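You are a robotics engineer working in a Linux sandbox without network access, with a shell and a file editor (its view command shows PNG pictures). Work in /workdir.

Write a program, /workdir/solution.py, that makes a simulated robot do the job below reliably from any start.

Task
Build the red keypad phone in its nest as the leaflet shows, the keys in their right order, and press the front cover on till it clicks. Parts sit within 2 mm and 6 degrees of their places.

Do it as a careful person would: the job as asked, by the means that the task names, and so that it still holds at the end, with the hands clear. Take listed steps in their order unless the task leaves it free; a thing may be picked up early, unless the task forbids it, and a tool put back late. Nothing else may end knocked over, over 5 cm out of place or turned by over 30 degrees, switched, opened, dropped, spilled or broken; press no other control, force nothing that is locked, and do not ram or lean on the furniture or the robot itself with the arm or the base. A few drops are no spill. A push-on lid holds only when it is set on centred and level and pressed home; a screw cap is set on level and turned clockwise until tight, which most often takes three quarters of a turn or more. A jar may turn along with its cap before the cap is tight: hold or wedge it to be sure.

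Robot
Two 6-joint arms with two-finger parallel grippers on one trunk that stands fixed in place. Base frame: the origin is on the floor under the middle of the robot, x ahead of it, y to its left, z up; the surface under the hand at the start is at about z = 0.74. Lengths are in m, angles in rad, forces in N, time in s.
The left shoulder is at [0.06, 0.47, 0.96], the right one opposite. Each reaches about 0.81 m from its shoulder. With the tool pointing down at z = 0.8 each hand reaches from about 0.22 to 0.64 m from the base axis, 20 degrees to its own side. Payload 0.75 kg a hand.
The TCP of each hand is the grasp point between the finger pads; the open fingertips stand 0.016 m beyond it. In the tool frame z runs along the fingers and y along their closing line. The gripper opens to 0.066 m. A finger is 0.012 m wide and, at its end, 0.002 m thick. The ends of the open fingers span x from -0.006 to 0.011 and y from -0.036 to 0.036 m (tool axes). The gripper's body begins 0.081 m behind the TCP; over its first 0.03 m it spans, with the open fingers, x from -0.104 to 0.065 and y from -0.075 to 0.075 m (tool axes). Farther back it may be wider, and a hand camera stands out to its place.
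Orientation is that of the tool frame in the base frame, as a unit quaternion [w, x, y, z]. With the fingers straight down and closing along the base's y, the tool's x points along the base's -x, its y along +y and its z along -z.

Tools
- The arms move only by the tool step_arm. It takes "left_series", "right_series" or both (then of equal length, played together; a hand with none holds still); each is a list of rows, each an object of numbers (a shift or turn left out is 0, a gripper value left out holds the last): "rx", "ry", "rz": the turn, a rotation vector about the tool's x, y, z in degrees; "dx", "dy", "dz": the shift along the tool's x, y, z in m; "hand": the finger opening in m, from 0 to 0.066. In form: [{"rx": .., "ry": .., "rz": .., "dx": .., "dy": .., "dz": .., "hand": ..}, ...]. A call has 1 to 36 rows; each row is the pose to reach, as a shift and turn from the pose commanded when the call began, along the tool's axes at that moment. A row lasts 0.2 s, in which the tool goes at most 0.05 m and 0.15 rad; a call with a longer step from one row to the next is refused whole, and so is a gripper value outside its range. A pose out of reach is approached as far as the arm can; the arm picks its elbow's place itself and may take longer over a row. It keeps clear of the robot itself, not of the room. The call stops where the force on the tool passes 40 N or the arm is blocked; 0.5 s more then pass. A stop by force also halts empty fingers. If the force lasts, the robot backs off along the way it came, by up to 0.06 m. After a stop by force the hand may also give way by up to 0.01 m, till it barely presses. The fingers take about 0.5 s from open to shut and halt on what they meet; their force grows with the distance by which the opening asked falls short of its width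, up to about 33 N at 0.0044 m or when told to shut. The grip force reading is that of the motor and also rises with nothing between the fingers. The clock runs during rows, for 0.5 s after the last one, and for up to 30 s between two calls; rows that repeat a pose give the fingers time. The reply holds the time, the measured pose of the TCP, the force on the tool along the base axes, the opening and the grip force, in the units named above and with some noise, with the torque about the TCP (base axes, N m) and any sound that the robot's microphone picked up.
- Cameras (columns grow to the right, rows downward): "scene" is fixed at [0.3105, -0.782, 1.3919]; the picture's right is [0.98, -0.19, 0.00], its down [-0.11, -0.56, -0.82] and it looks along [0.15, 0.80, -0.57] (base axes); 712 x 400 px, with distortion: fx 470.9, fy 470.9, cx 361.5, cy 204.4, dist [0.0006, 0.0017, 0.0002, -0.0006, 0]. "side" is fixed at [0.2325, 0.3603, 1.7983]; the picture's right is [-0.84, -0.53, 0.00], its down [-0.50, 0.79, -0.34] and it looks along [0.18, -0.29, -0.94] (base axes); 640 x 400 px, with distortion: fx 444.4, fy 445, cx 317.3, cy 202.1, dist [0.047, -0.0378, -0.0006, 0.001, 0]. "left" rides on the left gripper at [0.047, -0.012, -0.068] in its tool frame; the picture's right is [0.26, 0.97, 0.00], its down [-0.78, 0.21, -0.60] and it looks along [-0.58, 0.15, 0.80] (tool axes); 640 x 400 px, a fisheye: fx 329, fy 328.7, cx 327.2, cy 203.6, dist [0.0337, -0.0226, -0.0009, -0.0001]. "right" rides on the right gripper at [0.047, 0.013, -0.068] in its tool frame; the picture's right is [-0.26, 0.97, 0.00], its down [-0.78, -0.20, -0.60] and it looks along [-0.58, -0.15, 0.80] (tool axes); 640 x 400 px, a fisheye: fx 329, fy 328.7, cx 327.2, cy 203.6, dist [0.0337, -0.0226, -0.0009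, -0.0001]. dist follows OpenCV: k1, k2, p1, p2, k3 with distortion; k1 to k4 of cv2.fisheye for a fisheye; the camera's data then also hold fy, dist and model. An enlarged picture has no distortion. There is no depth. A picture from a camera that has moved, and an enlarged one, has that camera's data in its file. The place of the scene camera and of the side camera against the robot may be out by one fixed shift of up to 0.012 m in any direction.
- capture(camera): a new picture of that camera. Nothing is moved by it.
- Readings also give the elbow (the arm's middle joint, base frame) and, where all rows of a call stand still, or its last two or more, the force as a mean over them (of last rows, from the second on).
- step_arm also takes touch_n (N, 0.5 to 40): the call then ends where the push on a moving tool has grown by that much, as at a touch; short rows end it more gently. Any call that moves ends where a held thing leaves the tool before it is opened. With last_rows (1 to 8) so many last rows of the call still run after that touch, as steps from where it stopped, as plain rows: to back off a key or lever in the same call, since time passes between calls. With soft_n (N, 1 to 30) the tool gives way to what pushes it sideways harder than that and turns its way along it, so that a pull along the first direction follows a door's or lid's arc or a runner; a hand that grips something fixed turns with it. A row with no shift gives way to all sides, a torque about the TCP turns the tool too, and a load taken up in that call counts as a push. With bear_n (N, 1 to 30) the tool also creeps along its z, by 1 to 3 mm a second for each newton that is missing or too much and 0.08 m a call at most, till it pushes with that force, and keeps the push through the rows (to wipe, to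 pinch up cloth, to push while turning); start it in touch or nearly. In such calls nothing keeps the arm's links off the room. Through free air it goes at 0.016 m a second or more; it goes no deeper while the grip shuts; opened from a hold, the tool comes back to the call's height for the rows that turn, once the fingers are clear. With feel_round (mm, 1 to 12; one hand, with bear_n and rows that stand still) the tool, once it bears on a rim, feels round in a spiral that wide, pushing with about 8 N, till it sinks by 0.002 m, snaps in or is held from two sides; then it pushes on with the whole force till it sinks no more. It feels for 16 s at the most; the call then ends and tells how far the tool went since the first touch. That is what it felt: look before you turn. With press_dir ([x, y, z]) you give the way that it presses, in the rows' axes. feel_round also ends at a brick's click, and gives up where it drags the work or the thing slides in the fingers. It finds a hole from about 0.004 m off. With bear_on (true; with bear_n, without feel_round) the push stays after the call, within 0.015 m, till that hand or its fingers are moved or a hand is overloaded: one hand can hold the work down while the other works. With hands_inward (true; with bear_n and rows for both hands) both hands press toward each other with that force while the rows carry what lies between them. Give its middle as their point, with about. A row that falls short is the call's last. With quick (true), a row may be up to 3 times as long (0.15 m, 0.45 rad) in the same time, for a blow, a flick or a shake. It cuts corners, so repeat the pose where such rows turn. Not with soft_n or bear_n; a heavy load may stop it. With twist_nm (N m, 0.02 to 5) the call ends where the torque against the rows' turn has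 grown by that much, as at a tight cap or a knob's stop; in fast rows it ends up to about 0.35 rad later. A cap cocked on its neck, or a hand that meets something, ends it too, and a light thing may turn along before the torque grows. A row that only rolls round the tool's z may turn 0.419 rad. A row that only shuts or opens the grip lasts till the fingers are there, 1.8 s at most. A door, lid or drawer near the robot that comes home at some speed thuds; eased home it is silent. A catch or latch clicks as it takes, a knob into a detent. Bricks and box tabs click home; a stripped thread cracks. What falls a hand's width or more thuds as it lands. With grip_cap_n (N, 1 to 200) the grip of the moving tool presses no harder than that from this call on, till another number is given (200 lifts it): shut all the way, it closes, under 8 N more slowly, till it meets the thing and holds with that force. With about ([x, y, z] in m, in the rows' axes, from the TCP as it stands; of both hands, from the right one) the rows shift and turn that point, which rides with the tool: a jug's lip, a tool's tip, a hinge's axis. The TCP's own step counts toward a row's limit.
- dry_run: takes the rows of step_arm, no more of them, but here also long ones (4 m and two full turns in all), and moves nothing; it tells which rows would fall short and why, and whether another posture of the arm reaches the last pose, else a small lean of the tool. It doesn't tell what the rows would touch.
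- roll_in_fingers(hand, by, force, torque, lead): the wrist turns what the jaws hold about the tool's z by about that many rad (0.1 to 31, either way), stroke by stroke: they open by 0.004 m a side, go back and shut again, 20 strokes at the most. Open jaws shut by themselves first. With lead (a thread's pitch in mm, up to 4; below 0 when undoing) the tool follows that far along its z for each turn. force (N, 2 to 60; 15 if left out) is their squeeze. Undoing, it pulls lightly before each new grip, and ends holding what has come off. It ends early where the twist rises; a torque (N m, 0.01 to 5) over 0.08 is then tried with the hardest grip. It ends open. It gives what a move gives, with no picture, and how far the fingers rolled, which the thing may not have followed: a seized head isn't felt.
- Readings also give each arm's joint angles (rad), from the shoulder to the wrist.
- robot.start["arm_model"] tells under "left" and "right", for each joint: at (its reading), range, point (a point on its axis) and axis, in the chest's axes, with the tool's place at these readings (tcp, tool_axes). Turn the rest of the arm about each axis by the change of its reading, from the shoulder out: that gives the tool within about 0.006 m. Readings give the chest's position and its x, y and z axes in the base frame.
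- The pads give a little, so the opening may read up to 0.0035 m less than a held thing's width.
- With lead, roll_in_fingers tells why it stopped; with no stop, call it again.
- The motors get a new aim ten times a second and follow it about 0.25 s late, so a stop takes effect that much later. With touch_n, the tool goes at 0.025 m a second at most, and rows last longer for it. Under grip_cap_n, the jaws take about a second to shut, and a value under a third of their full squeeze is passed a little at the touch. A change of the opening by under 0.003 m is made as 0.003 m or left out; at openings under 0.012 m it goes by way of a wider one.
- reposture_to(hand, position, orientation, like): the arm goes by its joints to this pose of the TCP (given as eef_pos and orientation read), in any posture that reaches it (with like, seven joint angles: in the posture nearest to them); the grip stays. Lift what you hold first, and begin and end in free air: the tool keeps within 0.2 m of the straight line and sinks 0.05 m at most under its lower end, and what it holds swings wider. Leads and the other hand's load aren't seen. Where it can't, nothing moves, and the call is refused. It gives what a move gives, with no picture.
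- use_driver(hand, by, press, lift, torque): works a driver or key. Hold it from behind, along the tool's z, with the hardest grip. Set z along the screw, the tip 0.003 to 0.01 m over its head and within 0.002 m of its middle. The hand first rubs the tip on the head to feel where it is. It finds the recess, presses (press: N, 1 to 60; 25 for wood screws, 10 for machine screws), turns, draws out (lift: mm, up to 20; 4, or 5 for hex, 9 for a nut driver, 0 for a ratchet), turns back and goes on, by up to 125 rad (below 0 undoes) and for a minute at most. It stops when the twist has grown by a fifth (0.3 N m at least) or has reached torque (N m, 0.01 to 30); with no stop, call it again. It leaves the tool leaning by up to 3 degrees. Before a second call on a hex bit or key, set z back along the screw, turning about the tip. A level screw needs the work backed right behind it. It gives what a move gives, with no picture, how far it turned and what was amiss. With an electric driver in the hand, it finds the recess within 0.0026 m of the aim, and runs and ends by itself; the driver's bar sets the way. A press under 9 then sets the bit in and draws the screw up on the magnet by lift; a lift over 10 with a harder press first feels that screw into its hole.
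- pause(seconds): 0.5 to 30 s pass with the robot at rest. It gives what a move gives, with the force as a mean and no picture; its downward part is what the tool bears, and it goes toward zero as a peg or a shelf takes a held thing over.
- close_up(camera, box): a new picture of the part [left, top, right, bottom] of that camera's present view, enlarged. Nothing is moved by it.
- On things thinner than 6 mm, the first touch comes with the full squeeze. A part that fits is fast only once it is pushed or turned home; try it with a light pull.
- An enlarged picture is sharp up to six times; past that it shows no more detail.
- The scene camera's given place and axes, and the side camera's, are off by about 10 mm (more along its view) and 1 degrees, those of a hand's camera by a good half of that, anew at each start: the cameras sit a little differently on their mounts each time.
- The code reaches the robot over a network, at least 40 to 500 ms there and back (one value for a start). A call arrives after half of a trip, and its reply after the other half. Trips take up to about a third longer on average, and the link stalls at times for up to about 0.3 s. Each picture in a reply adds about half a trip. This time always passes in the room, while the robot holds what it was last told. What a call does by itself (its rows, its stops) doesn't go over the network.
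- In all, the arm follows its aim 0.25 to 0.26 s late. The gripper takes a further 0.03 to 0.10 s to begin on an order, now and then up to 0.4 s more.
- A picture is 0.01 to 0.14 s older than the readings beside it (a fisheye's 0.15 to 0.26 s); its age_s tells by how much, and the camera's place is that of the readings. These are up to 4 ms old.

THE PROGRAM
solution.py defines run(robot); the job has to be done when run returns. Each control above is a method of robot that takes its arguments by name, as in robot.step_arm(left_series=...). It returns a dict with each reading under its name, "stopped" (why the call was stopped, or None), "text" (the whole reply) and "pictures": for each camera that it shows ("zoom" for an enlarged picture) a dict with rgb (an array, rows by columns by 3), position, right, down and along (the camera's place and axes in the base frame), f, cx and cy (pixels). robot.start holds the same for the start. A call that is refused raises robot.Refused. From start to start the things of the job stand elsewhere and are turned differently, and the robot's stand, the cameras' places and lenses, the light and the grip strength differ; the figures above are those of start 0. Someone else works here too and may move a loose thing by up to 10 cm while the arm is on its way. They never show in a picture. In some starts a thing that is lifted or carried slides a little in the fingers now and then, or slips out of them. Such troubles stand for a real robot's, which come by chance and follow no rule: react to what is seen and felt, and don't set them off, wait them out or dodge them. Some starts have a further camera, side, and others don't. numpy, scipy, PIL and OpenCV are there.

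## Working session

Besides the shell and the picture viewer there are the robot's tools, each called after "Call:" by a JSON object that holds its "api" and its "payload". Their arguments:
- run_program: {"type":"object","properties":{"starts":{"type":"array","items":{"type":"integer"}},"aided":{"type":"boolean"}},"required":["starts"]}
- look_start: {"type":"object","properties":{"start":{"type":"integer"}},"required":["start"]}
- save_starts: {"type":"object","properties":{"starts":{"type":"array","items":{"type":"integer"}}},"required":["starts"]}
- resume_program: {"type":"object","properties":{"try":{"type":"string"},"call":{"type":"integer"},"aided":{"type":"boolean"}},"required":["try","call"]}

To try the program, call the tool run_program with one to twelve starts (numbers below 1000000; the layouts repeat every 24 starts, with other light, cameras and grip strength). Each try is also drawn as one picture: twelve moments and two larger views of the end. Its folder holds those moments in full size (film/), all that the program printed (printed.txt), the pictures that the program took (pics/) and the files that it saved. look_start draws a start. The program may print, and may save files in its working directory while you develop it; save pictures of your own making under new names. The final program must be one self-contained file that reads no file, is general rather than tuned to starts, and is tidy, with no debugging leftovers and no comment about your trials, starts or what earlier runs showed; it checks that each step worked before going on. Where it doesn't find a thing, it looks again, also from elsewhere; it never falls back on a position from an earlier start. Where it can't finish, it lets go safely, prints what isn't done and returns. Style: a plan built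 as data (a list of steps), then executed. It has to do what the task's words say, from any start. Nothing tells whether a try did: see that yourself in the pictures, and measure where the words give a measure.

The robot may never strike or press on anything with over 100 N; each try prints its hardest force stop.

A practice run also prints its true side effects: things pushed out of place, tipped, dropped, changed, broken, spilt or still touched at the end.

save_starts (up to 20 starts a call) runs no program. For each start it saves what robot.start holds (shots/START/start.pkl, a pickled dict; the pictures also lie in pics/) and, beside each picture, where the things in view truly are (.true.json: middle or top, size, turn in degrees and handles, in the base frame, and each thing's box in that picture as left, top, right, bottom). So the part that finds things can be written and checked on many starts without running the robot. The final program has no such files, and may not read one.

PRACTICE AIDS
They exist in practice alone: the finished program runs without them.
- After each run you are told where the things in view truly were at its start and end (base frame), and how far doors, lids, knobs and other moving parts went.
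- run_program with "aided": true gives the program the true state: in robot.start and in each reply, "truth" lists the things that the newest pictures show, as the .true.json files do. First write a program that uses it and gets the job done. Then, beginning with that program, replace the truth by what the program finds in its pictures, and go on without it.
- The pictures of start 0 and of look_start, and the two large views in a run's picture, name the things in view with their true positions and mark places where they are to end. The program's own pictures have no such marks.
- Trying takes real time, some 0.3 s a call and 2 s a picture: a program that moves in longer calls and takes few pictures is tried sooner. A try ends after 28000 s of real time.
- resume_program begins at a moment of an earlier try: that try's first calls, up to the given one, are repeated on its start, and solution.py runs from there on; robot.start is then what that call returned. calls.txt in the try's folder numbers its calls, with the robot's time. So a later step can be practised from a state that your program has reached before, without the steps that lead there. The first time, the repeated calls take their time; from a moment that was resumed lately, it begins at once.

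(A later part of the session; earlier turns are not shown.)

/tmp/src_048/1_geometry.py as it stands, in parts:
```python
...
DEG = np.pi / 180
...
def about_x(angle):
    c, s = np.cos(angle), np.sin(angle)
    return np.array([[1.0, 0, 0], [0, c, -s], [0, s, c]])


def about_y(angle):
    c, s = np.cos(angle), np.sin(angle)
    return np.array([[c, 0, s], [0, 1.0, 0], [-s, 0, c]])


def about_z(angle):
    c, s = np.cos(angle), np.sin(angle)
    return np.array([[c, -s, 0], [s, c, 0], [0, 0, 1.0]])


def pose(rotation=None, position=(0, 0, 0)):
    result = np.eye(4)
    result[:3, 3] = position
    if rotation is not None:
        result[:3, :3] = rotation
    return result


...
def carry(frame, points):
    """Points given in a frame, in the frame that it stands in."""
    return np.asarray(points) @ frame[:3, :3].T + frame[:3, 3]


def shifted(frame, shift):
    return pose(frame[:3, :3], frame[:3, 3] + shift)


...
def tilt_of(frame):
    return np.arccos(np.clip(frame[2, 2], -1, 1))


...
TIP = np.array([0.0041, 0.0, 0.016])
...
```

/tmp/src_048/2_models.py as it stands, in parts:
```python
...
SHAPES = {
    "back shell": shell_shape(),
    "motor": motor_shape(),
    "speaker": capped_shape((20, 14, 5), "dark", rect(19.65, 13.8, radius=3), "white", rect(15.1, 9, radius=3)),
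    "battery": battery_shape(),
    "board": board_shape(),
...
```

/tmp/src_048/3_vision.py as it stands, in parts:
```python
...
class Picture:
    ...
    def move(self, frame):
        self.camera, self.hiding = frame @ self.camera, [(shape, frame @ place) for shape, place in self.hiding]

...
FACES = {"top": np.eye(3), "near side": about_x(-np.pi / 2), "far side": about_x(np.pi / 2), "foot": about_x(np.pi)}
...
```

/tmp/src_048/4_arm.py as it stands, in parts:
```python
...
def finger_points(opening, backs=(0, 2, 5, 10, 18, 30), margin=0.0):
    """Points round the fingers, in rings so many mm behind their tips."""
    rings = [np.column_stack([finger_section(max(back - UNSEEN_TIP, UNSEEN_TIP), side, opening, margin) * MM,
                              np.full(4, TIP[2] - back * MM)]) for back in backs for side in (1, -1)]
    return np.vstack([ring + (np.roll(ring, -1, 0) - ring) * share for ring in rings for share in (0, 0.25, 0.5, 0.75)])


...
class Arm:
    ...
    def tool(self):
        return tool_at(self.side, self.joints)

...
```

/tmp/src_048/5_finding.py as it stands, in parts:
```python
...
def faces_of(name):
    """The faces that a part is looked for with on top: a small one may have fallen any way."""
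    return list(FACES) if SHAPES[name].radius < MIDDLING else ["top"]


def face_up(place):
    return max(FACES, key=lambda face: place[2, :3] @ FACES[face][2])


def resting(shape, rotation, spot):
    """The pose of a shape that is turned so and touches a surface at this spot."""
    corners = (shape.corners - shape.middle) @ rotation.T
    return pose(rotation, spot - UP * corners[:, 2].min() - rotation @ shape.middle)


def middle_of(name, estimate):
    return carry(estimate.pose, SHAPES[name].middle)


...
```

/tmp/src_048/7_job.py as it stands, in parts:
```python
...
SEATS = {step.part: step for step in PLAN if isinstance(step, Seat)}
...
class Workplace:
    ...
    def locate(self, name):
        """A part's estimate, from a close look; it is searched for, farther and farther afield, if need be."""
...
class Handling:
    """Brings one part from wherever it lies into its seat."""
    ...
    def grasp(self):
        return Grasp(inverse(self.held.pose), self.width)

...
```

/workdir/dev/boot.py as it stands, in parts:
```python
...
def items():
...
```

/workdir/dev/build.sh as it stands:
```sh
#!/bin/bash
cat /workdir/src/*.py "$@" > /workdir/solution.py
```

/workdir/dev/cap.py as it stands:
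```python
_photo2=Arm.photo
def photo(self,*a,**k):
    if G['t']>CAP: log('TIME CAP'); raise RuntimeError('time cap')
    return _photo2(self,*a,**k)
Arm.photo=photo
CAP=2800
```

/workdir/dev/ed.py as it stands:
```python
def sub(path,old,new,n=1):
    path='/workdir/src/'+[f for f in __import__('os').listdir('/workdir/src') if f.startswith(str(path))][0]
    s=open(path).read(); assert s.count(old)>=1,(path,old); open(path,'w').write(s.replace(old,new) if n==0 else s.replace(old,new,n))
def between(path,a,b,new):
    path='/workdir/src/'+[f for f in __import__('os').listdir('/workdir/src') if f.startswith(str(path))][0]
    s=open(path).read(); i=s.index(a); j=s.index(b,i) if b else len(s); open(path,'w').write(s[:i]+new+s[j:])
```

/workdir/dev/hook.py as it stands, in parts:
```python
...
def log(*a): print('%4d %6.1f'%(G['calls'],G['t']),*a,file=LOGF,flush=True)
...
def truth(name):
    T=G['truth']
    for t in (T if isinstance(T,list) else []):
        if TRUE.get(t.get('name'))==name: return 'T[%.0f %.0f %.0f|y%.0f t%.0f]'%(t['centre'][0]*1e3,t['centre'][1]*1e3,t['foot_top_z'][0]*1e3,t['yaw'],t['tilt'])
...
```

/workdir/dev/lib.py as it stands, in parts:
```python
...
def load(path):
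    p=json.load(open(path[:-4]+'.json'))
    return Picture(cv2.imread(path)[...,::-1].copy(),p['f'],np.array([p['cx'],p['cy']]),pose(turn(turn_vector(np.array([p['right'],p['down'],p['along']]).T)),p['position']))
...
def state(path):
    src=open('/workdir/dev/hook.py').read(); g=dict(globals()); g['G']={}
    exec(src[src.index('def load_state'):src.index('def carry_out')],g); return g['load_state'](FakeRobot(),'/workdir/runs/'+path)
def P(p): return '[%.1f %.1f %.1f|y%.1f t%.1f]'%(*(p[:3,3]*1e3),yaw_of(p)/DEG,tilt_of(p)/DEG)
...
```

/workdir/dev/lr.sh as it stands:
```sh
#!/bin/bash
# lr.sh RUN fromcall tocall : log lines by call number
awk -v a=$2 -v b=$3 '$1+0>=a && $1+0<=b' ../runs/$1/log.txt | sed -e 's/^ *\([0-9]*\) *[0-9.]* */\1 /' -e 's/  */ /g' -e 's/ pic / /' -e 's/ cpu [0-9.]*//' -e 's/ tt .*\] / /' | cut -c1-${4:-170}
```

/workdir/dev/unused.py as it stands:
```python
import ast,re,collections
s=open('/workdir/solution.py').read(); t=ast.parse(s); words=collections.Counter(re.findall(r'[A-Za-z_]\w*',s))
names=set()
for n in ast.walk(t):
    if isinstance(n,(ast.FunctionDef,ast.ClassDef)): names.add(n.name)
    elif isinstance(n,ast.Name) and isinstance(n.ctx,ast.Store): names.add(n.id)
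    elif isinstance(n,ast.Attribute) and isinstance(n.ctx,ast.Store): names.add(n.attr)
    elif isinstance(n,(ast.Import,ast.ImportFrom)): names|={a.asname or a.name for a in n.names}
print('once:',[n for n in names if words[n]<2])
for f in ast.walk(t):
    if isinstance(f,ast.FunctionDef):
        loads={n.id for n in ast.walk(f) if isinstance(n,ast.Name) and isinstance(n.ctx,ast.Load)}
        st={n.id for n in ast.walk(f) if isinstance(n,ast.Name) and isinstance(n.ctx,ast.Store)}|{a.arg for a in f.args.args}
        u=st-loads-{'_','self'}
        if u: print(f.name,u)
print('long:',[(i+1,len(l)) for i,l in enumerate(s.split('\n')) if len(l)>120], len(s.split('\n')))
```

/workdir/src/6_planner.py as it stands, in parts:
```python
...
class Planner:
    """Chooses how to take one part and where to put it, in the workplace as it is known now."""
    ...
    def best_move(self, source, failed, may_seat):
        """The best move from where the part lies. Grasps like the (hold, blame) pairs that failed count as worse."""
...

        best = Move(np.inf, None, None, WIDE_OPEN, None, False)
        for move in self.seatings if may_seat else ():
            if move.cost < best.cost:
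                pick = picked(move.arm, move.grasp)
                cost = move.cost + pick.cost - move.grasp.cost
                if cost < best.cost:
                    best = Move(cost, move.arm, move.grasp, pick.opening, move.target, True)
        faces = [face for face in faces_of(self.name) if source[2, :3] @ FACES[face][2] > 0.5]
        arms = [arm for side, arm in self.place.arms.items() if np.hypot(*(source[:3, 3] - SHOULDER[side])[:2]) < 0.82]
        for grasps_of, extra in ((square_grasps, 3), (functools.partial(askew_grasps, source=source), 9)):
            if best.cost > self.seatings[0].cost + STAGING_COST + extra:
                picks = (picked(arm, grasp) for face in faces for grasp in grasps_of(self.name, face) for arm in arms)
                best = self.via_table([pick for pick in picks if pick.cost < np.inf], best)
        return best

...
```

View /workdir/dev/v.png

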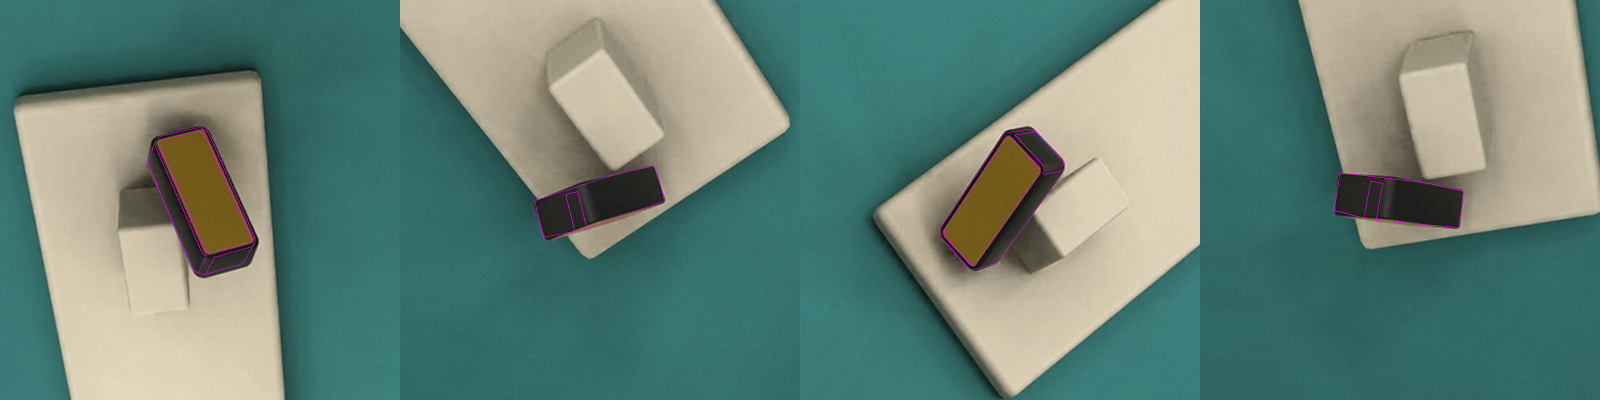

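```bash
cd /workdir/dev; export OMP_NUM_THREADS=1 OPENBLAS_NUM_THREADS=1; python - <<'E'
from ed import *
sub('6','''        faces = [face for face in faces_of(self.name) if source[2, :3] @ FACES[face][2] > 0.5]
''','''        upness = {face: source[2, :3] @ FACES[face][2] for face in faces_of(self.name)}
        faces = [face for face, up in upness.items() if up > min(0.5, max(upness.values()) - 0.3)]
''')
E
cat > q8.py <<'E'
from lib import *
def mv(m):
    if m.arm is None: return 'NONE'
    h=m.grasp.hold
    return '%s%s%s c%.1f w%.0f o%.0f tip%s'%(m.arm.side[0],'L' if m.grasp.ledge else '' if m.grasp.square is None else '~','>seat' if m.to_seat else '>'+face_up(m.target),m.cost,m.grasp.width*1e3,m.opening*1e3,carry(h,TIP)*1e3)+' '+P(m.target)
w=state('048_start424/state_5.pkl')
sh=SHAPES['earpiece']; print(sh.size, w.table.height, P(w.loose['earpiece'][0].pose))
off=middle_of('earpiece',w.loose['earpiece'][0])-np.array([0.49,0.333,0.753])
for k in (1,2,3,4):
    src=pickle.load(open('/tmp/ear_%d.pkl'%k,'rb'))
    src=shifted(src,np.array([0.495,0.339,0.751])+off-carry(src,sh.middle))
    t=time.time(); m=Planner(w,SEATS['earpiece']).best_move(src,[],True)
    print(mv(m),'%.1fs'%(time.time()-t))
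    if m.arm: tool=src@m.grasp.hold; print('   tool tilt %.0f closing %.2f tips z'%(180-tilt_of(tool)/DEG,tool[2,1]),carry(tool,finger_points(m.opening,(0,)))[:,2].min()-w.table.height,'part z',carry(src,sh.corners)[:,2].min()-w.table.height,carry(src,sh.corners)[:,2].max()-w.table.height)
E
python q8.py
```

```text
[0.01 0.01 0.  ] 0.740171904571925 [480.6 338.1 747.8|y-90.7 t4.8]
l>top c23.4 w6 o16 tip[-2.44  0.    4.84] [349.5 20.0 742.0|y180.0 t15.0] 3.6s
   tool tilt 25 closing -0.39 tips z 0.00264109539294477 part z 9.811306403317843e-06 0.014662922979848059
l>seat c21.6 w6 o16 tip[ 2.04 -0.    4.04] [582.8 32.7 758.6|y-89.2 t8.1] 3.4s
   tool tilt 37 closing -0.56 tips z 0.00019820012916260676 part z -8.517230283910937e-05 0.014757906589090486
l>top c24.1 w6 o16 tip[-2.44  0.    4.84] [349.5 20.0 742.0|y180.0 t15.0] 3.3s
   tool tilt 26 closing -0.39 tips z 0.002093937380781896 part z -0.0001364746904967129 0.01480920897674809
l>seat c22.0 w6 o16 tip[ 2.04 -0.    4.04] [582.8 32.7 758.6|y-89.2 t8.1] 3.3s
   tool tilt 38 closing -0.57 tips z 9.79604761313091e-05 part z -6.41711748540219e-05 0.014736905461105287
```

```bash
cd /workdir/dev; export OMP_NUM_THREADS=1 OPENBLAS_NUM_THREADS=1; cat > x14.py <<'E'
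def work(place):
    name='earpiece'
    for k in range(6):
        seen=place.locate(name); log('NOW',name,P(seen.pose),seen.pose[2,:3].round(2).tolist(),truth(name))
        if k and tilt_of(seen.pose)<10*DEG: break
        Handling(place,SEATS[name]).move(seen,False)
E
./build.sh hook.py cap.py x14.py
```

```text
(no output)
```

Call:
{"api": "run_program", "payload": {"starts": [431,455], "aided": true}}

```text
start 431: the program ran to its end; ended at 325 s after 173 calls; force stops 0; side effects: none; picture: runs/050_start431/film.png
truly, at the start (base frame, m): red back shell middle [0.387, 0.126, 0.746], turned -43.0 degrees; white battery middle [0.586, 0.141, 0.743], turned -72.0 degrees; ringer speaker middle [0.49, 0.232, 0.753], turned -90.0 degrees; vibration motor middle [0.49, 0.282, 0.753], turned -90.0 degrees; keypad board middle [0.564, 0.394, 0.741], turned -95.0 degrees; small display middle [0.629, -0.088, 0.753], turned -75.0 degrees; earpiece middle [0.495, 0.339, 0.751], turned -61.0 degrees; key frame middle [0.517, -0.094, 0.752], turned -77.0 degrees; call key row middle [0.612, -0.162, 0.753], turned -83.0 degrees; key row one to three middle [0.421, -0.165, 0.743], turned -106.0 degrees; key row four to six middle [0.691, -0.201, 0.743], turned -121.0 degrees; key row seven to nine middle [0.652, -0.194, 0.752], turned -86.0 degrees; star key row middle [0.473, -0.177, 0.754], turned -78.0 degrees; red front cover middle [0.52, -0.244, 0.744], turned -92.0 degrees
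truly, at the end (base frame, m): red back shell middle [0.387, 0.126, 0.746], turned -43.0 degrees; white battery middle [0.586, 0.141, 0.743], turned -72.0 degrees; ringer speaker middle [0.49, 0.232, 0.753], turned -90.0 degrees; keypad board middle [0.564, 0.394, 0.741], turned -95.0 degrees; small display middle [0.629, -0.088, 0.753], turned -75.0 degrees; earpiece middle [0.378, -0.02, 0.742], turned -180.0 degrees; key frame middle [0.517, -0.094, 0.752], turned -77.0 degrees; call key row middle [0.612, -0.162, 0.753], turned -83.0 degrees; key row one to three middle [0.421, -0.165, 0.743], turned -106.0 degrees; key row four to six middle [0.691, -0.201, 0.743], turned -121.0 degrees; key row seven to nine middle [0.652, -0.194, 0.752], turned -86.0 degrees; star key row middle [0.473, -0.177, 0.754], turned -78.0 degrees; red front cover middle [0.52, -0.244, 0.744], turned -92.0 degrees

start 455: the program ran to its end; ended at 390 s after 177 calls; force stops 0; side effects: none; picture: runs/050_start455/film.png
truly, at the start (base frame, m): red back shell middle [0.387, 0.126, 0.746], turned -43.0 degrees; white battery middle [0.586, 0.141, 0.743], turned -72.0 degrees; ringer speaker middle [0.49, 0.232, 0.753], turned -90.0 degrees; vibration motor middle [0.49, 0.282, 0.753], turned -90.0 degrees; keypad board middle [0.564, 0.394, 0.741], turned -95.0 degrees; small display middle [0.629, -0.088, 0.753], turned -75.0 degrees; earpiece middle [0.495, 0.339, 0.751], turned -61.0 degrees; key frame middle [0.517, -0.094, 0.752], turned -77.0 degrees; call key row middle [0.612, -0.162, 0.753], turned -83.0 degrees; key row one to three middle [0.421, -0.165, 0.743], turned -106.0 degrees; key row four to six middle [0.691, -0.201, 0.743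], turned -121.0 degrees; key row seven to nine middle [0.652, -0.194, 0.752], turned -86.0 degrees; star key row middle [0.473, -0.177, 0.754], turned -78.0 degrees; red front cover middle [0.52, -0.244, 0.744], turned -92.0 degrees
truly, at the end (base frame, m): red back shell middle [0.387, 0.126, 0.746], turned -43.0 degrees; white battery middle [0.586, 0.141, 0.743], turned -72.0 degrees; ringer speaker middle [0.49, 0.232, 0.753], turned -90.0 degrees; keypad board middle [0.564, 0.394, 0.741], turned -95.0 degrees; small display middle [0.629, -0.088, 0.753], turned -75.0 degrees; earpiece middle [0.35, 0.023, 0.742], turned 119.0 degrees; key frame middle [0.517, -0.094, 0.752], turned -77.0 degrees; call key row middle [0.612, -0.162, 0.753], turned -83.0 degrees; key row one to three middle [0.421, -0.165, 0.743], turned -106.0 degrees; key row four to six middle [0.691, -0.201, 0.743], turned -121.0 degrees; key row seven to nine middle [0.652, -0.194, 0.752], turned -86.0 degrees; star key row middle [0.473, -0.177, 0.754], turned -78.0 degrees; red front cover middle [0.52, -0.244, 0.744], turned -92.0 degrees; stubby screwdriver middle [0.33, -0.808, 0.756], turned -86.0 degrees
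```

```bash
cd /workdir/dev; for s in 431 455; do ./lr.sh 050_start$s 100 300 190 | head -30; done; echo; for s in 425 429; do grep -n -v -E " s (step_arm|pause|close_up|reposture_to)$" ../runs/049_start$s/calls.txt | head -5; done
```

```text
135 survey 41 missing []
143 inspect earpiece True 43 [494.8 336.4 753.4|y-60.7 t62.1] 0.78 T[495 339 743|y-61 t61]
143 NOW earpiece [494.8 336.4 753.4|y-60.7 t62.1] [0.79, -0.39, 0.47] T[495 339 743|y-61 t61]
143 plan l>top c19.3 w6 o16 lean45 tip[-0.7 0. 1.3] tool tilt 30 [379.5 -20.0 745.0|y180.0 t15.0]
143 > pick
146 see 44 [495.1 336.5 753.4|y-60.9 t62.0] 0.96 d (0.05 0.23 0.10|0.2 0.1 -0.1) T[495 339 743|y-61 t61]
147 settle n 0 miss [ 1.2 -0.4 0.5 -0.1 -0.1 0.1]
150 settle n 2 miss [-0.6 0.9 0.3 -0.1 0.1 -0.1]
151 grip 0.0 -> 5.1 F 16.1
154 see 45 [497.4 337.0 782.7|y-62.0 t61.7] 0.68 d (0.08 0.10 0.11|-0.0 0.1 -0.0) T[498 340 773|y-63 t60]
154 as held l>top c17.8 w6 o66 lean45 tip[-0.4 -0.1 1. ] tool tilt 30 [379.5 -20.0 745.0|y180.0 t15.0] room -0.4
154 > put_on_table
156 settle n 0 miss [-0.1 0.9 -1. 0.2 -0.1 -0.3]
157 land short -1.4 miss [ 1.1 0.6 1.4 -0.4 -0.6 -0.4] q [54. 67.4]
159 grip 10.4 -> 10.0 F 0.1
169 inspect earpiece True 47 [377.4 -21.4 743.0|y-179.4 t1.0] 0.86 T[378 -20 740|y-180 t0]
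169 NOW earpiece [377.4 -21.4 743.0|y-179.4 t1.0] [-0.01, 0.02, 1.0] T[378 -20 740|y-180 t0]
173 END
141 survey 43 missing []
149 inspect earpiece True 45 [495.0 335.9 753.6|y-61.2 t60.9] 0.84 T[495 339 743|y-61 t61]
149 NOW earpiece [495.0 335.9 753.6|y-61.2 t60.9] [0.79, -0.38, 0.49] T[495 339 743|y-61 t61]
149 plan l>top c18.3 w6 o16 lean-30 tip[ 0. -0. 0.3] tool tilt 15 [349.8 20.4 745.4|y120.0 t15.0]
149 > pick
152 see 46 [495.0 336.0 753.5|y-61.3 t61.2] 0.78 d (-0.07 0.11 0.05|-0.0 -0.3 -0.3) T[495 339 743|y-61 t61]
153 settle n 0 miss [-0.1 -0.7 -0.5 -0.4 -0.2 0.1]
155 settle n 1 miss [-0.3 -0.6 0. -0.1 0.1 -0.1]
156 grip 0.0 -> 5.2 F 13.4
159 see 47 [495.8 335.7 781.2|y-62.8 t59.9] 0.57 d (0.64 -0.00 -0.50|-0.0 1.4 0.0) T[496 339 772|y-65 t59]
159 as held l>top c16.8 w6 o66 lean-29 tip[0.2 0. 1.9] tool tilt 14 [349.8 20.4 745.4|y120.0 t15.0] room 2.2
159 > put_on_table
162 settle n 0 miss [-0.3 0.7 -1.5 0.2 0.1 0.1]
163 land short -2.2 miss [ 0.2 -0.5 2.2 -0.8 -0.4 0.1] q [43.6 83. ]
165 grip 10.5 -> 10.1 F 0.0
173 inspect earpiece True 49 [349.7 21.6 742.5|y119.4 t0.5] 0.98 T[350 23 740|y119 t0]
173 NOW earpiece [349.7 21.6 742.5|y119.4 t0.5] [0.0, -0.01, 1.0] T[350 23 740|y119 t0]
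177 END
```

```bash
cd /workdir/dev; export OMP_NUM_THREADS=1 OPENBLAS_NUM_THREADS=1; cat > q9.py <<'E'
from lib import *
exec(open('q8.py').read().split("w=state")[0].split('\n',1)[1])
rng=np.random.default_rng(int(sys.argv[1]))
for name,k in eval(sys.argv[2]):
    w=state('048_start424/state_%d.pkl'%k); sh=SHAPES[name]; c=middle_of(name,w.loose[name][0])
    for n in range(5):
        R=Rotation.random(random_state=rng).as_matrix()
        if sh.radius>0.015:
            R=about_z(rng.uniform(0,6.3))@about_y(rng.uniform(-0.6,0.6))@about_x(rng.uniform(-1.6,1.6) if name!='battery' else rng.uniform(-1,1))
        src=resting(sh,R,np.array([c[0]+0.005,c[1]+0.006,w.table.height+0.003*(sh.radius<0.015)]))
        t=time.time(); m=Planner(w,SEATS[name]).best_move(src,[],True)
        print(name,src[2,:3],mv(m),'%.1fs'%(time.time()-t),flush=True)
E
(timeout 170 python q9.py 1 "[('motor',1),('speaker',2),('earpiece',5)]" > /tmp/a.txt &) ; timeout 170 python q9.py 2 "[('display',6),('row 123',9),('battery',3)]" > /tmp/b.txt; sleep 5; cat /tmp/a.txt /tmp/b.txt | cut -c1-150
```

```text
motor [ 0.91 -0.14  0.39] l~>top c21.4 w5 o23 tip[ 0.91 -5.2   2.03] [348.8 20.0 742.7|y180.0 t30.0] 6.7s
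motor [-0.91  0.35 -0.24] l~>top c24.0 w10 o21 tip[-1.54  1.24  0.11] [350.0 21.3 742.7|y-90.0 t30.0] 7.0s
motor [-0.58  0.8   0.15] l~>top c20.5 w5 o20 tip[0.   2.33 2.13] [350.6 21.1 742.7|y-30.0 t30.0] 7.0s
motor [ 0.78 -0.62  0.02] l~>top c26.8 w5 o16 tip[-0.45 -3.84  2.76] [348.3 19.0 744.1|y-150.0 t51.4] 5.2s
motor [-0.28  0.57  0.77] l>top c11.7 w10 o20 tip[ 0.   -0.    2.21] [350.0 20.0 740.2|y0.0 t0.0] 3.1s
speaker [ 0.21 -0.25  0.94] l>seat c14.7 w20 o30 tip[0.   1.95 4.87] [564.0 43.0 751.2|y-89.2 t0.0] 0.9s
speaker [-0.06  0.27 -0.96] l>far side c48.3 w20 o30 tip[ 0.   -2.52 -0.67] [347.9 18.8 748.2|y120.0 t105.0] 4.3s
speaker [0.24 0.08 0.97] l>seat c17.3 w20 o30 tip[0.   1.73 4.5 ] [564.0 43.0 751.2|y-89.2 t0.0] 3.3s
display [-0.27 -0.81  0.52] r~>top c24.2 w3 o31 tip[ -0.02 -14.44   1.61] [319.6 59.2 748.7|y-30.0 t30.0] 5.9s
display [0.08 0.51 0.85] r~>top c23.8 w3 o29 tip[-13.    14.63   1.7 ] [349.6 19.2 748.7|y150.0 t30.0] 4.2s
display [ 0.37 -0.44  0.82] r~>top c24.8 w42 o55 tip[-0.04 -0.26  1.85] [350.0 20.0 740.2|y150.0 t0.0] 2.2s
display [0.03 0.58 0.81] r~>top c21.1 w42 o52 tip[ -0.   -12.03   1.75] [350.0 20.0 740.2|y-60.0 t0.0] 3.8s
display [-0.41  0.41  0.82] r>top c19.2 w34 o44 tip[0.   0.   2.17] [350.0 20.0 740.2|y-60.0 t0.0] 2.5s
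row 123 [-0.45  0.32  0.83] r>top c9.1 w41 o51 tip[0.   0.   2.57] [350.0 20.0 740.2|y150.0 t0.0] 2.3s
row 123 [ 0.33 -0.9   0.27] r>seat c9.2 w41 o51 tip[0.   1.29 5.24] [517.1 31.9 758.8|y-89.2 t1.6] 1.7s
row 123 [0.14 0.99 0.05] r>top c14.5 w41 o51 tip[-0.   -2.39  3.1 ] [348.7 19.2 742.4|y120.0 t30.0] 2.9s
row 123 [0.37 0.3  0.88] r>top c9.0 w9 o19 tip[0.   0.   2.57] [350.0 20.0 740.2|y-60.0 t0.0] 2.3s
row 123 [0.01 0.38 0.93] r>top c8.6 w41 o51 tip[0.   0.   3.41] [350.0 20.0 740.2|y120.0 t0.0] 2.1s
battery [-0.01  0.8   0.6 ] l>top c9.6 w34 o44 tip[-0.   -0.43  3.5 ] [350.0 20.0 740.2|y-60.0 t0.0] 0.8s
battery [-0.49  0.47  0.73] l>top c9.1 w34 o44 tip[0.   0.   2.29] [350.0 20.0 740.2|y-60.0 t0.0] 0.8s
battery [0.51 0.71 0.49] l>top c12.9 w34 o44 tip[ 0.   22.54  2.21] [349.5 19.7 745.1|y120.0 t11.5] 1.0s
battery [-0.03 -0.83  0.55] l>seat c2.4 w34 o44 tip[0.   0.17 2.87] [512.1 31.8 751.2|y-89.2 t0.0] 0.3s
battery [0.25 0.71 0.66] l>top c9.1 w34 o44 tip[0.   0.   2.29] [350.0 20.0 740.2|y-60.0 t0.0] 0.8s
```

```bash
cd /workdir/dev; pkill -f q9.py; ./build.sh; python unused.py; diff /tmp/solution_049.py ../solution.py; cp ../solution.py /tmp/solution_051.py; md5sum ../solution.py
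```

```text
once: []
long: [] 2740
1987c1987,1988
<         faces = [face for face in faces_of(self.name) if source[2, :3] @ FACES[face][2] > 0.5]
---
>         upness = {face: source[2, :3] @ FACES[face][2] for face in faces_of(self.name)}
>         faces = [face for face, up in upness.items() if up > min(0.5, max(upness.values()) - 0.3)]
a6a0deebdc7e793331fcdc737a447006  ../solution.py
```

Call:
{"api": "run_program", "payload": {"starts": [479,435,436,437,438,439,440,441,442,443]}}

```text
start 479: the program ran to its end; ended at 1726 s after 1015 calls; force stops 0; side effects: none; picture: runs/051_start479/film.png
truly, at the start (base frame, m): red back shell middle [0.387, 0.126, 0.746], turned -43.0 degrees; white battery middle [0.586, 0.141, 0.743], turned -72.0 degrees; ringer speaker middle [0.49, 0.232, 0.753], turned -90.0 degrees; vibration motor middle [0.49, 0.282, 0.753], turned -90.0 degrees; keypad board middle [0.564, 0.394, 0.741], turned -95.0 degrees; small display middle [0.629, -0.088, 0.753], turned -75.0 degrees; key frame middle [0.517, -0.094, 0.752], turned -76.0 degrees; call key row middle [0.612, -0.162, 0.753], turned -83.0 degrees; key row one to three middle [0.421, -0.165, 0.743], turned -106.0 degrees; key row four to six middle [0.691, -0.201, 0.743], turned -121.0 degrees; key row seven to nine middle [0.652, -0.194, 0.752], turned -86.0 degrees; star key row middle [0.473, -0.177, 0.754], turned -78.0 degrees; red front cover middle [0.52, -0.244, 0.744], turned -92.0 degrees; stubby screwdriver middle [0.33, -0.807, 0.756], turned -86.0 degrees; jaw screw middle [0.42, -0.795, 0.755], turned -90.0 degrees; jaw screw middle [0.42, -0.831, 0.755], turned -90.0 degrees
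truly, at the end (base frame, m): red back shell middle [0.537, 0.028, 0.756], turned -90.0 degrees; white battery middle [0.516, 0.028, 0.754], turned -90.0 degrees; ringer speaker middle [0.568, 0.038, 0.754], turned -90.0 degrees; vibration motor middle [0.569, 0.013, 0.754], turned -91.0 degrees; keypad board middle [0.534, 0.028, 0.759], turned -90.0 degrees; small display middle [0.561, 0.027, 0.76], turned -90.0 degrees; key frame middle [0.507, 0.028, 0.76], turned -90.0 degrees; call key row middle [0.532, 0.027, 0.762], turned -90.0 degrees; key row one to three middle [0.521, 0.027, 0.762], turned -90.0 degrees; key row four to six middle [0.51, 0.027, 0.762], turned -90.0 degrees; key row seven to nine middle [0.499, 0.027, 0.762], turned -90.0 degrees; star key row middle [0.488, 0.027, 0.762], turned -90.0 degrees; red front cover middle [0.534, 0.028, 0.76], turned -89.0 degrees; stubby screwdriver middle [0.33, -0.807, 0.756], turned -86.0 degrees; jaw screw middle [0.42, -0.795, 0.755], turned -90.0 degrees

start 435: the program ran to its end; ended at 1618 s after 992 calls; force stops 0; side effects: none; picture: runs/051_start435/film.png
truly, at the start (base frame, m): red back shell middle [0.388, 0.155, 0.746], turned 104.0 degrees; white battery middle [0.651, 0.26, 0.743], turned -79.0 degrees; ringer speaker middle [0.49, 0.232, 0.753], turned -90.0 degrees; vibration motor middle [0.49, 0.282, 0.753], turned -90.0 degrees; keypad board middle [0.662, 0.346, 0.75], turned -113.0 degrees; small display middle [0.616, -0.112, 0.749], turned -99.0 degrees; earpiece middle [0.49, 0.332, 0.753], turned -90.0 degrees; key frame middle [0.487, -0.098, 0.75], turned -70.0 degrees; call key row middle [0.581, -0.234, 0.743], turned -82.0 degrees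; key row one to three middle [0.379, -0.082, 0.743], turned -121.0 degrees; key row four to six middle [0.614, -0.212, 0.743], turned -85.0 degrees; key row seven to nine middle [0.573, -0.159, 0.752], turned -85.0 degrees; star key row middle [0.44, -0.168, 0.743], turned -84.0 degrees; red front cover middle [0.713, -0.339, 0.744], turned -139.0 degrees
truly, at the end (base frame, m): red back shell middle [0.537, 0.028, 0.756], turned -90.0 degrees; white battery middle [0.516, 0.028, 0.754], turned -90.0 degrees; ringer speaker middle [0.569, 0.039, 0.754], turned -91.0 degrees; vibration motor middle [0.568, 0.014, 0.754], turned -91.0 degrees; keypad board middle [0.534, 0.028, 0.759], turned -90.0 degrees; small display middle [0.561, 0.028, 0.76], turned -90.0 degrees; earpiece middle [0.587, 0.028, 0.76], turned -90.0 degrees; key frame middle [0.507, 0.028, 0.76], turned -90.0 degrees; call key row middle [0.532, 0.028, 0.762], turned -90.0 degrees; key row one to three middle [0.521, 0.028, 0.762], turned -90.0 degrees; key row four to six middle [0.51, 0.028, 0.762], turned -90.0 degrees; key row seven to nine middle [0.499, 0.028, 0.762], turned -90.0 degrees; star key row middle [0.488, 0.028, 0.762], turned -90.0 degrees; red front cover middle [0.535, 0.028, 0.76], turned -90.0 degrees; stubby screwdriver middle [0.33, -0.808, 0.756], turned -86.0 degrees; jaw screw middle [0.42, -0.795, 0.755], turned -90.0 degrees

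start 436: the program ran to its end; ended at 1708 s after 1079 calls; force stops 0; side effects: none; picture: runs/051_start436/film.png
truly, at the start (base frame, m): red back shell middle [0.597, 0.196, 0.746], turned 12.0 degrees; white battery middle [0.577, 0.325, 0.748], turned -101.0 degrees; ringer speaker middle [0.49, 0.282, 0.753], turned -90.0 degrees; vibration motor middle [0.49, 0.332, 0.753], turned -90.0 degrees; keypad board middle [0.664, 0.41, 0.749], turned -72.0 degrees; small display middle [0.609, -0.034, 0.748], turned -90.0 degrees; earpiece middle [0.49, 0.383, 0.753], turned -90.0 degrees; key frame middle [0.472, -0.02, 0.747], turned -83.0 degrees; call key row middle [0.576, -0.186, 0.743], turned -63.0 degrees; key row one to three middle [0.403, -0.035, 0.743], turned -104.0 degrees; key row four to six middle [0.682, -0.133, 0.743], turned -102.0 degrees; key row seven to nine middle [0.604, -0.11, 0.752], turned -100.0 degrees; star key row middle [0.441, -0.15, 0.743], turned -117.0 degrees; red front cover middle [0.461, -0.256, 0.744], turned 50.0 degrees; leaflet middle [0.789, 0.13, 0.873], turned -85.0 degrees
truly, at the end (base frame, m): red back shell middle [0.537, 0.078, 0.756], turned -90.0 degrees; white battery middle [0.517, 0.078, 0.754], turned -90.0 degrees; ringer speaker middle [0.569, 0.089, 0.754], turned -90.0 degrees; vibration motor middle [0.569, 0.064, 0.754], turned -92.0 degrees; keypad board middle [0.535, 0.078, 0.759], turned -90.0 degrees; small display middle [0.561, 0.078, 0.76], turned -90.0 degrees; earpiece middle [0.587, 0.079, 0.76], turned -90.0 degrees; key frame middle [0.508, 0.078, 0.76], turned -90.0 degrees; call key row middle [0.532, 0.078, 0.762], turned -90.0 degrees;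 key row one to three middle [0.521, 0.078, 0.762], turned -90.0 degrees; key row four to six middle [0.51, 0.078, 0.762], turned -90.0 degrees; key row seven to nine middle [0.499, 0.078, 0.762], turned -90.0 degrees; star key row middle [0.488, 0.078, 0.762], turned -90.0 degrees; red front cover middle [0.535, 0.078, 0.76], turned -90.0 degrees; stubby screwdriver middle [0.33, -0.757, 0.756], turned -86.0 degrees; jaw screw middle [0.42, -0.745, 0.755], turned -90.0 degrees

start 437: the program ran to its end; ended at 1576 s after 906 calls; force stops 0; side effects: none; picture: runs/051_start437/film.png
truly, at the start (base frame, m): red back shell middle [0.287, 0.192, 0.746], turned -33.0 degrees; white battery middle [0.631, 0.298, 0.743], turned -107.0 degrees; ringer speaker middle [0.49, 0.332, 0.753], turned -90.0 degrees; vibration motor middle [0.49, 0.382, 0.753], turned -90.0 degrees; keypad board middle [0.614, 0.475, 0.749], turned -123.0 degrees; small display middle [0.61, 0.023, 0.748], turned -71.0 degrees; earpiece middle [0.49, 0.433, 0.753], turned -90.0 degrees; key frame middle [0.409, 0.033, 0.741], turned -121.0 degrees; call key row middle [0.593, -0.076, 0.754], turned -90.0 degrees; key row one to three middle [0.482, -0.072, 0.754], turned -89.0 degrees; key row four to six middle [0.67, -0.09, 0.744], turned -115.0 degrees; key row seven to nine middle [0.562, -0.063, 0.753], turned -91.0 degrees; star key row middle [0.436, -0.085, 0.743], turned -104.0 degrees; red front cover middle [0.599, -0.2, 0.744], turned -38.0 degrees; jaw screw middle [0.42, -0.695, 0.755], turned -90.0 degrees; stubby screwdriver middle [0.33, -0.707, 0.756], turned -86.0 degrees
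truly, at the end (base frame, m): red back shell middle [0.537, 0.128, 0.756], turned -90.0 degrees; white battery middle [0.517, 0.128, 0.754], turned -90.0 degrees; ringer speaker middle [0.569, 0.139, 0.754], turned -90.0 degrees; vibration motor middle [0.569, 0.114, 0.754], turned -91.0 degrees; keypad board middle [0.535, 0.128, 0.759], turned -90.0 degrees; small display middle [0.562, 0.128, 0.76], turned -90.0 degrees; earpiece middle [0.587, 0.128, 0.76], turned -91.0 degrees; key frame middle [0.507, 0.128, 0.76], turned -90.0 degrees; call key row middle [0.533, 0.127, 0.762], turned -90.0 degrees; key row one to three middle [0.521, 0.128, 0.762], turned -90.0 degrees; key row four to six middle [0.51, 0.128, 0.762], turned -90.0 degrees; key row seven to nine middle [0.499, 0.128, 0.762], turned -90.0 degrees; star key row middle [0.488, 0.128, 0.762], turned -90.0 degrees; red front cover middle [0.535, 0.128, 0.76], turned -90.0 degrees; stubby screwdriver middle [0.33, -0.707, 0.756], turned -86.0 degrees; jaw screw middle [0.42, -0.695, 0.755], turned -90.0 degrees

start 438: the program ran to its end; ended at 1750 s after 980 calls; force stops 0; side effects: none; picture: runs/051_start438/film.png
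truly, at the start (base frame, m): red back shell middle [0.409, 0.143, 0.746], turned -20.0 degrees; white battery middle [0.55, 0.185, 0.743], turned -120.0 degrees; ringer speaker middle [0.49, 0.232, 0.753], turned -90.0 degrees; keypad board middle [0.594, 0.387, 0.747], turned -120.0 degrees; small display middle [0.638, -0.1, 0.753], turned -91.0 degrees; key frame middle [0.567, -0.069, 0.751], turned -91.0 degrees; call key row middle [0.614, -0.162, 0.753], turned -90.0 degrees; key row one to three middle [0.464, -0.067, 0.743], turned -120.0 degrees; key row four to six middle [0.709, -0.181, 0.743], turned -125.0 degrees; key row seven to nine middle [0.464, -0.132, 0.743], turned -125.0 degrees; star key row middle [0.409, -0.118, 0.743], turned -91.0 degrees; red front cover middle [0.629, -0.352, 0.744], turned 1.0 degrees; jaw screw middle [0.42, -0.795, 0.755], turned -90.0 degrees; stubby screwdriver middle [0.33, -0.808, 0.756], turned -86.0 degrees; jaw screw middle [0.42, -0.831, 0.755], turned -90.0 degrees; blue holder jaw middle [0.525, -0.818, 0.748], turned 180.0 degrees
truly, at the end (base frame, m): red back shell middle [0.537, 0.028, 0.756], turned -90.0 degrees; white battery middle [0.517, 0.028, 0.754], turned -90.0 degrees; ringer speaker middle [0.568, 0.038, 0.754], turned -90.0 degrees; keypad board middle [0.534, 0.028, 0.759], turned -90.0 degrees; small display middle [0.561, 0.028, 0.76], turned -90.0 degrees; key frame middle [0.507, 0.028, 0.76], turned -90.0 degrees; call key row middle [0.532, 0.028, 0.762], turned -89.0 degrees; key row one to three middle [0.521, 0.028, 0.762], turned -90.0 degrees; key row four to six middle [0.51, 0.028, 0.762], turned -90.0 degrees; key row seven to nine middle [0.499, 0.028, 0.762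], turned -89.0 degrees; star key row middle [0.488, 0.028, 0.762], turned -90.0 degrees; red front cover middle [0.535, 0.028, 0.76], turned -90.0 degrees; jaw screw middle [0.42, -0.795, 0.755], turned -90.0 degrees

start 439: the program ran to its end; ended at 1691 s after 1008 calls; force stops 0; side effects: none; picture: runs/051_start439/film.png
truly, at the start (base frame, m): red back shell middle [0.358, 0.077, 0.746], turned -57.0 degrees; white battery middle [0.566, 0.136, 0.743], turned -94.0 degrees; ringer speaker middle [0.491, 0.228, 0.753], turned -90.0 degrees; keypad board middle [0.589, 0.305, 0.749], turned -96.0 degrees; small display middle [0.629, -0.1, 0.753], turned -101.0 degrees; key frame middle [0.484, -0.086, 0.748], turned -96.0 degrees; call key row middle [0.606, -0.21, 0.745], turned -90.0 degrees; key row one to three middle [0.421, -0.113, 0.743], turned -77.0 degrees; key row four to six middle [0.684, -0.125, 0.743], turned -111.0 degrees; key row seven to nine middle [0.474, -0.212, 0.743], turned -95.0 degrees; star key row middle [0.515, -0.182, 0.754], turned -87.0 degrees; red front cover middle [0.732, -0.258, 0.744], turned 59.0 degrees; stubby screwdriver middle [0.33, -0.808, 0.756], turned -86.0 degrees; jaw screw middle [0.42, -0.795, 0.755], turned -90.0 degrees; jaw screw middle [0.42, -0.831, 0.755], turned -90.0 degrees; blue holder jaw middle [0.525, -0.818, 0.748], turned 180.0 degrees
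truly, at the end (base frame, m): red back shell middle [0.537, 0.027, 0.756], turned -90.0 degrees; white battery middle [0.517, 0.027, 0.754], turned -90.0 degrees; ringer speaker middle [0.569, 0.038, 0.754], turned -90.0 degrees; keypad board middle [0.535, 0.027, 0.759], turned -90.0 degrees; small display middle [0.562, 0.028, 0.76], turned -90.0 degrees; key frame middle [0.508, 0.027, 0.76], turned -90.0 degrees; call key row middle [0.532, 0.028, 0.762], turned -90.0 degrees; key row one to three middle [0.522, 0.027, 0.762], turned -90.0 degrees; key row four to six middle [0.511, 0.027, 0.762], turned -90.0 degrees; key row seven to nine middle [0.5, 0.027, 0.762], turned -90.0 degrees; star key row middle [0.489, 0.027, 0.762], turned -89.0 degrees; red front cover middle [0.535, 0.027, 0.76], turned -90.0 degrees

start 440: the program ran to its end; ended at 2026 s after 1172 calls; force stops 0; side effects: none; picture: runs/051_start440/film.png
truly, at the start (base frame, m): red back shell middle [0.376, 0.142, 0.746], turned -131.0 degrees; white battery middle [0.661, 0.171, 0.743], turned -126.0 degrees; ringer speaker middle [0.49, 0.232, 0.753], turned -90.0 degrees; vibration motor middle [0.49, 0.282, 0.753], turned -90.0 degrees; keypad board middle [0.668, 0.33, 0.749], turned -79.0 degrees; small display middle [0.631, -0.112, 0.749], turned -56.0 degrees; earpiece middle [0.488, 0.341, 0.75], turned -90.0 degrees; key frame middle [0.52, -0.085, 0.752], turned -100.0 degrees; call key row middle [0.566, -0.236, 0.743], turned -99.0 degrees; key row one to three middle [0.455, -0.067, 0.743], turned -101.0 degrees; key row four to six middle [0.608, -0.241, 0.743], turned -94.0 degrees; key row seven to nine middle [0.661, -0.182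, 0.754], turned -84.0 degrees; star key row middle [0.421, -0.091, 0.743], turned -74.0 degrees; red front cover middle [0.718, -0.288, 0.744], turned 82.0 degrees; jaw screw middle [0.42, -0.795, 0.755], turned -90.0 degrees; stubby screwdriver middle [0.33, -0.807, 0.756], turned -86.0 degrees
truly, at the end (base frame, m): red back shell middle [0.537, 0.028, 0.756], turned -90.0 degrees; white battery middle [0.516, 0.028, 0.754], turned -89.0 degrees; ringer speaker middle [0.568, 0.039, 0.754], turned -90.0 degrees; vibration motor middle [0.569, 0.014, 0.754], turned -87.0 degrees; keypad board middle [0.534, 0.028, 0.759], turned -90.0 degrees; small display middle [0.561, 0.029, 0.76], turned -90.0 degrees; earpiece middle [0.586, 0.028, 0.76], turned -90.0 degrees; key frame middle [0.507, 0.029, 0.76], turned -89.0 degrees; call key row middle [0.533, 0.029, 0.762], turned -90.0 degrees; key row one to three middle [0.521, 0.029, 0.762], turned -90.0 degrees; key row four to six middle [0.511, 0.029, 0.762], turned -89.0 degrees; key row seven to nine middle [0.5, 0.029, 0.762], turned -89.0 degrees; star key row middle [0.489, 0.029, 0.762], turned -89.0 degrees; red front cover middle [0.535, 0.028, 0.76], turned -90.0 degrees; stubby screwdriver middle [0.33, -0.807, 0.756], turned -86.0 degrees

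start 441: the program ran to its end; ended at 1875 s after 1050 calls; force stops 0; side effects: none; picture: runs/051_start441/film.png
truly, at the start (base frame, m): red back shell middle [0.328, 0.03, 0.746], turned 7.0 degrees; white battery middle [0.502, 0.157, 0.743], turned -89.0 degrees; ringer speaker middle [0.49, 0.232, 0.753], turned -90.0 degrees; keypad board middle [0.571, 0.385, 0.747], turned -60.0 degrees; small display middle [0.658, -0.074, 0.749], turned -111.0 degrees; key frame middle [0.42, -0.07, 0.741], turned -66.0 degrees; call key row middle [0.599, -0.143, 0.743], turned -83.0 degrees; key row one to three middle [0.38, -0.174, 0.743], turned -104.0 degrees; key row four to six middle [0.68, -0.195, 0.743], turned -97.0 degrees; key row seven to nine middle [0.634, -0.198, 0.751], turned -97.0 degrees; star key row middle [0.554, -0.157, 0.751], turned -88.0 degrees; red front cover middle [0.699, -0.296, 0.744], turned -61.0 degrees; stubby screwdriver middle [0.33, -0.807, 0.756], turned -86.0 degrees; jaw screw middle [0.42, -0.795, 0.755], turned -90.0 degrees; jaw screw middle [0.42, -0.831, 0.755], turned -90.0 degrees; blue holder jaw middle [0.525, -0.818, 0.748], turned 180.0 degrees
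truly, at the end (base frame, m): red back shell middle [0.537, 0.027, 0.756], turned -90.0 degrees; white battery middle [0.517, 0.028, 0.754], turned -90.0 degrees; ringer speaker middle [0.569, 0.038, 0.754], turned -90.0 degrees; keypad board middle [0.535, 0.028, 0.759], turned -90.0 degrees; small display middle [0.562, 0.028, 0.76], turned -90.0 degrees; key frame middle [0.508, 0.028, 0.76], turned -89.0 degrees; call key row middle [0.533, 0.029, 0.762], turned -90.0 degrees; key row one to three middle [0.522, 0.029, 0.762], turned -89.0 degrees; key row four to six middle [0.511, 0.029, 0.762], turned -90.0 degrees; key row seven to nine middle [0.5, 0.028, 0.762], turned -89.0 degrees; star key row middle [0.489, 0.028, 0.762], turned -88.0 degrees; red front cover middle [0.535, 0.027, 0.76], turned -90.0 degrees; stubby screwdriver middle [0.33, -0.807, 0.756], turned -86.0 degrees; jaw screw middle [0.42, -0.795, 0.755], turned -90.0 degrees

start 442: the program ran to its end; ended at 2174 s after 1168 calls; force stops 0; side effects: none; picture: runs/051_start442/film.png
truly, at the start (base frame, m): red back shell middle [0.403, 0.154, 0.746], turned -47.0 degrees; white battery middle [0.624, 0.134, 0.743], turned -87.0 degrees; ringer speaker middle [0.49, 0.232, 0.753], turned -90.0 degrees; keypad board middle [0.625, 0.304, 0.749], turned -99.0 degrees; small display middle [0.607, -0.081, 0.748], turned -75.0 degrees; key frame middle [0.417, -0.07, 0.741], turned -113.0 degrees; call key row middle [0.602, -0.161, 0.752], turned -90.0 degrees; key row one to three middle [0.383, -0.166, 0.743], turned -87.0 degrees; key row four to six middle [0.668, -0.123, 0.743], turned -88.0 degrees; key row seven to nine middle [0.481, -0.154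, 0.75], turned -93.0 degrees; star key row middle [0.445, -0.184, 0.743], turned -70.0 degrees; red front cover middle [0.658, -0.274, 0.744], turned -72.0 degrees; jaw screw middle [0.42, -0.795, 0.755], turned -90.0 degrees; stubby screwdriver middle [0.33, -0.807, 0.756], turned -86.0 degrees; jaw screw middle [0.42, -0.831, 0.755], turned -90.0 degrees; blue holder jaw middle [0.525, -0.818, 0.748], turned 180.0 degrees
truly, at the end (base frame, m): red back shell middle [0.537, 0.028, 0.756], turned -90.0 degrees; white battery middle [0.517, 0.028, 0.754], turned -90.0 degrees; ringer speaker middle [0.568, 0.038, 0.754], turned -90.0 degrees; keypad board middle [0.535, 0.028, 0.759], turned -90.0 degrees; small display middle [0.562, 0.028, 0.76], turned -90.0 degrees; key frame middle [0.508, 0.028, 0.76], turned -90.0 degrees; call key row middle [0.533, 0.028, 0.762], turned -90.0 degrees; key row one to three middle [0.522, 0.028, 0.762], turned -90.0 degrees; key row four to six middle [0.511, 0.027, 0.762], turned -90.0 degrees; key row seven to nine middle [0.5, 0.028, 0.762], turned -90.0 degrees; star key row middle [0.489, 0.028, 0.762], turned -90.0 degrees; red front cover middle [0.535, 0.028, 0.76], turned -90.0 degrees; stubby screwdriver middle [0.33, -0.807, 0.756], turned -86.0 degrees

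start 443: the program ran to its end; ended at 1628 s after 1078 calls; force stops 0; side effects: none; picture: runs/051_start443/film.png
truly, at the start (base frame, m): red back shell middle [0.575, 0.204, 0.746], turned -87.0 degrees; white battery middle [0.623, 0.28, 0.749], turned -91.0 degrees; ringer speaker middle [0.49, 0.282, 0.753], turned -90.0 degrees; vibration motor middle [0.49, 0.332, 0.753], turned -90.0 degrees; keypad board middle [0.583, 0.359, 0.75], turned -79.0 degrees; small display middle [0.619, -0.039, 0.751], turned -81.0 degrees; earpiece middle [0.49, 0.383, 0.753], turned -90.0 degrees; key frame middle [0.491, -0.031, 0.75], turned -106.0 degrees; call key row middle [0.6, -0.181, 0.743], turned -88.0 degrees; key row one to three middle [0.384, -0.094, 0.743], turned -113.0 degrees; key row four to six middle [0.554, -0.197, 0.743], turned -107.0 degrees; key row seven to nine middle [0.606, -0.106, 0.751], turned -89.0 degrees; star key row middle [0.426, -0.066, 0.743], turned -85.0 degrees; red front cover middle [0.52, -0.321, 0.744], turned -115.0 degrees
truly, at the end (base frame, m): red back shell middle [0.537, 0.077, 0.756], turned -90.0 degrees; white battery middle [0.517, 0.077, 0.754], turned -90.0 degrees; ringer speaker middle [0.569, 0.088, 0.754], turned -90.0 degrees; vibration motor middle [0.568, 0.063, 0.754], turned -104.0 degrees; keypad board middle [0.535, 0.078, 0.759], turned -90.0 degrees; small display middle [0.561, 0.078, 0.76], turned -90.0 degrees; earpiece middle [0.587, 0.078, 0.76], turned -90.0 degrees; key frame middle [0.508, 0.077, 0.76], turned -90.0 degrees; call key row middle [0.533, 0.077, 0.762], turned -90.0 degrees; key row one to three middle [0.522, 0.077, 0.762], turned -90.0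 degrees; key row four to six middle [0.511, 0.077, 0.762], turned -90.0 degrees; key row seven to nine middle [0.5, 0.077, 0.762], turned -90.0 degrees; star key row middle [0.489, 0.077, 0.762], turned -90.0 degrees; red front cover middle [0.535, 0.077, 0.76], turned -90.0 degrees; stubby screwdriver middle [0.33, -0.757, 0.756], turned -86.0 degrees
```

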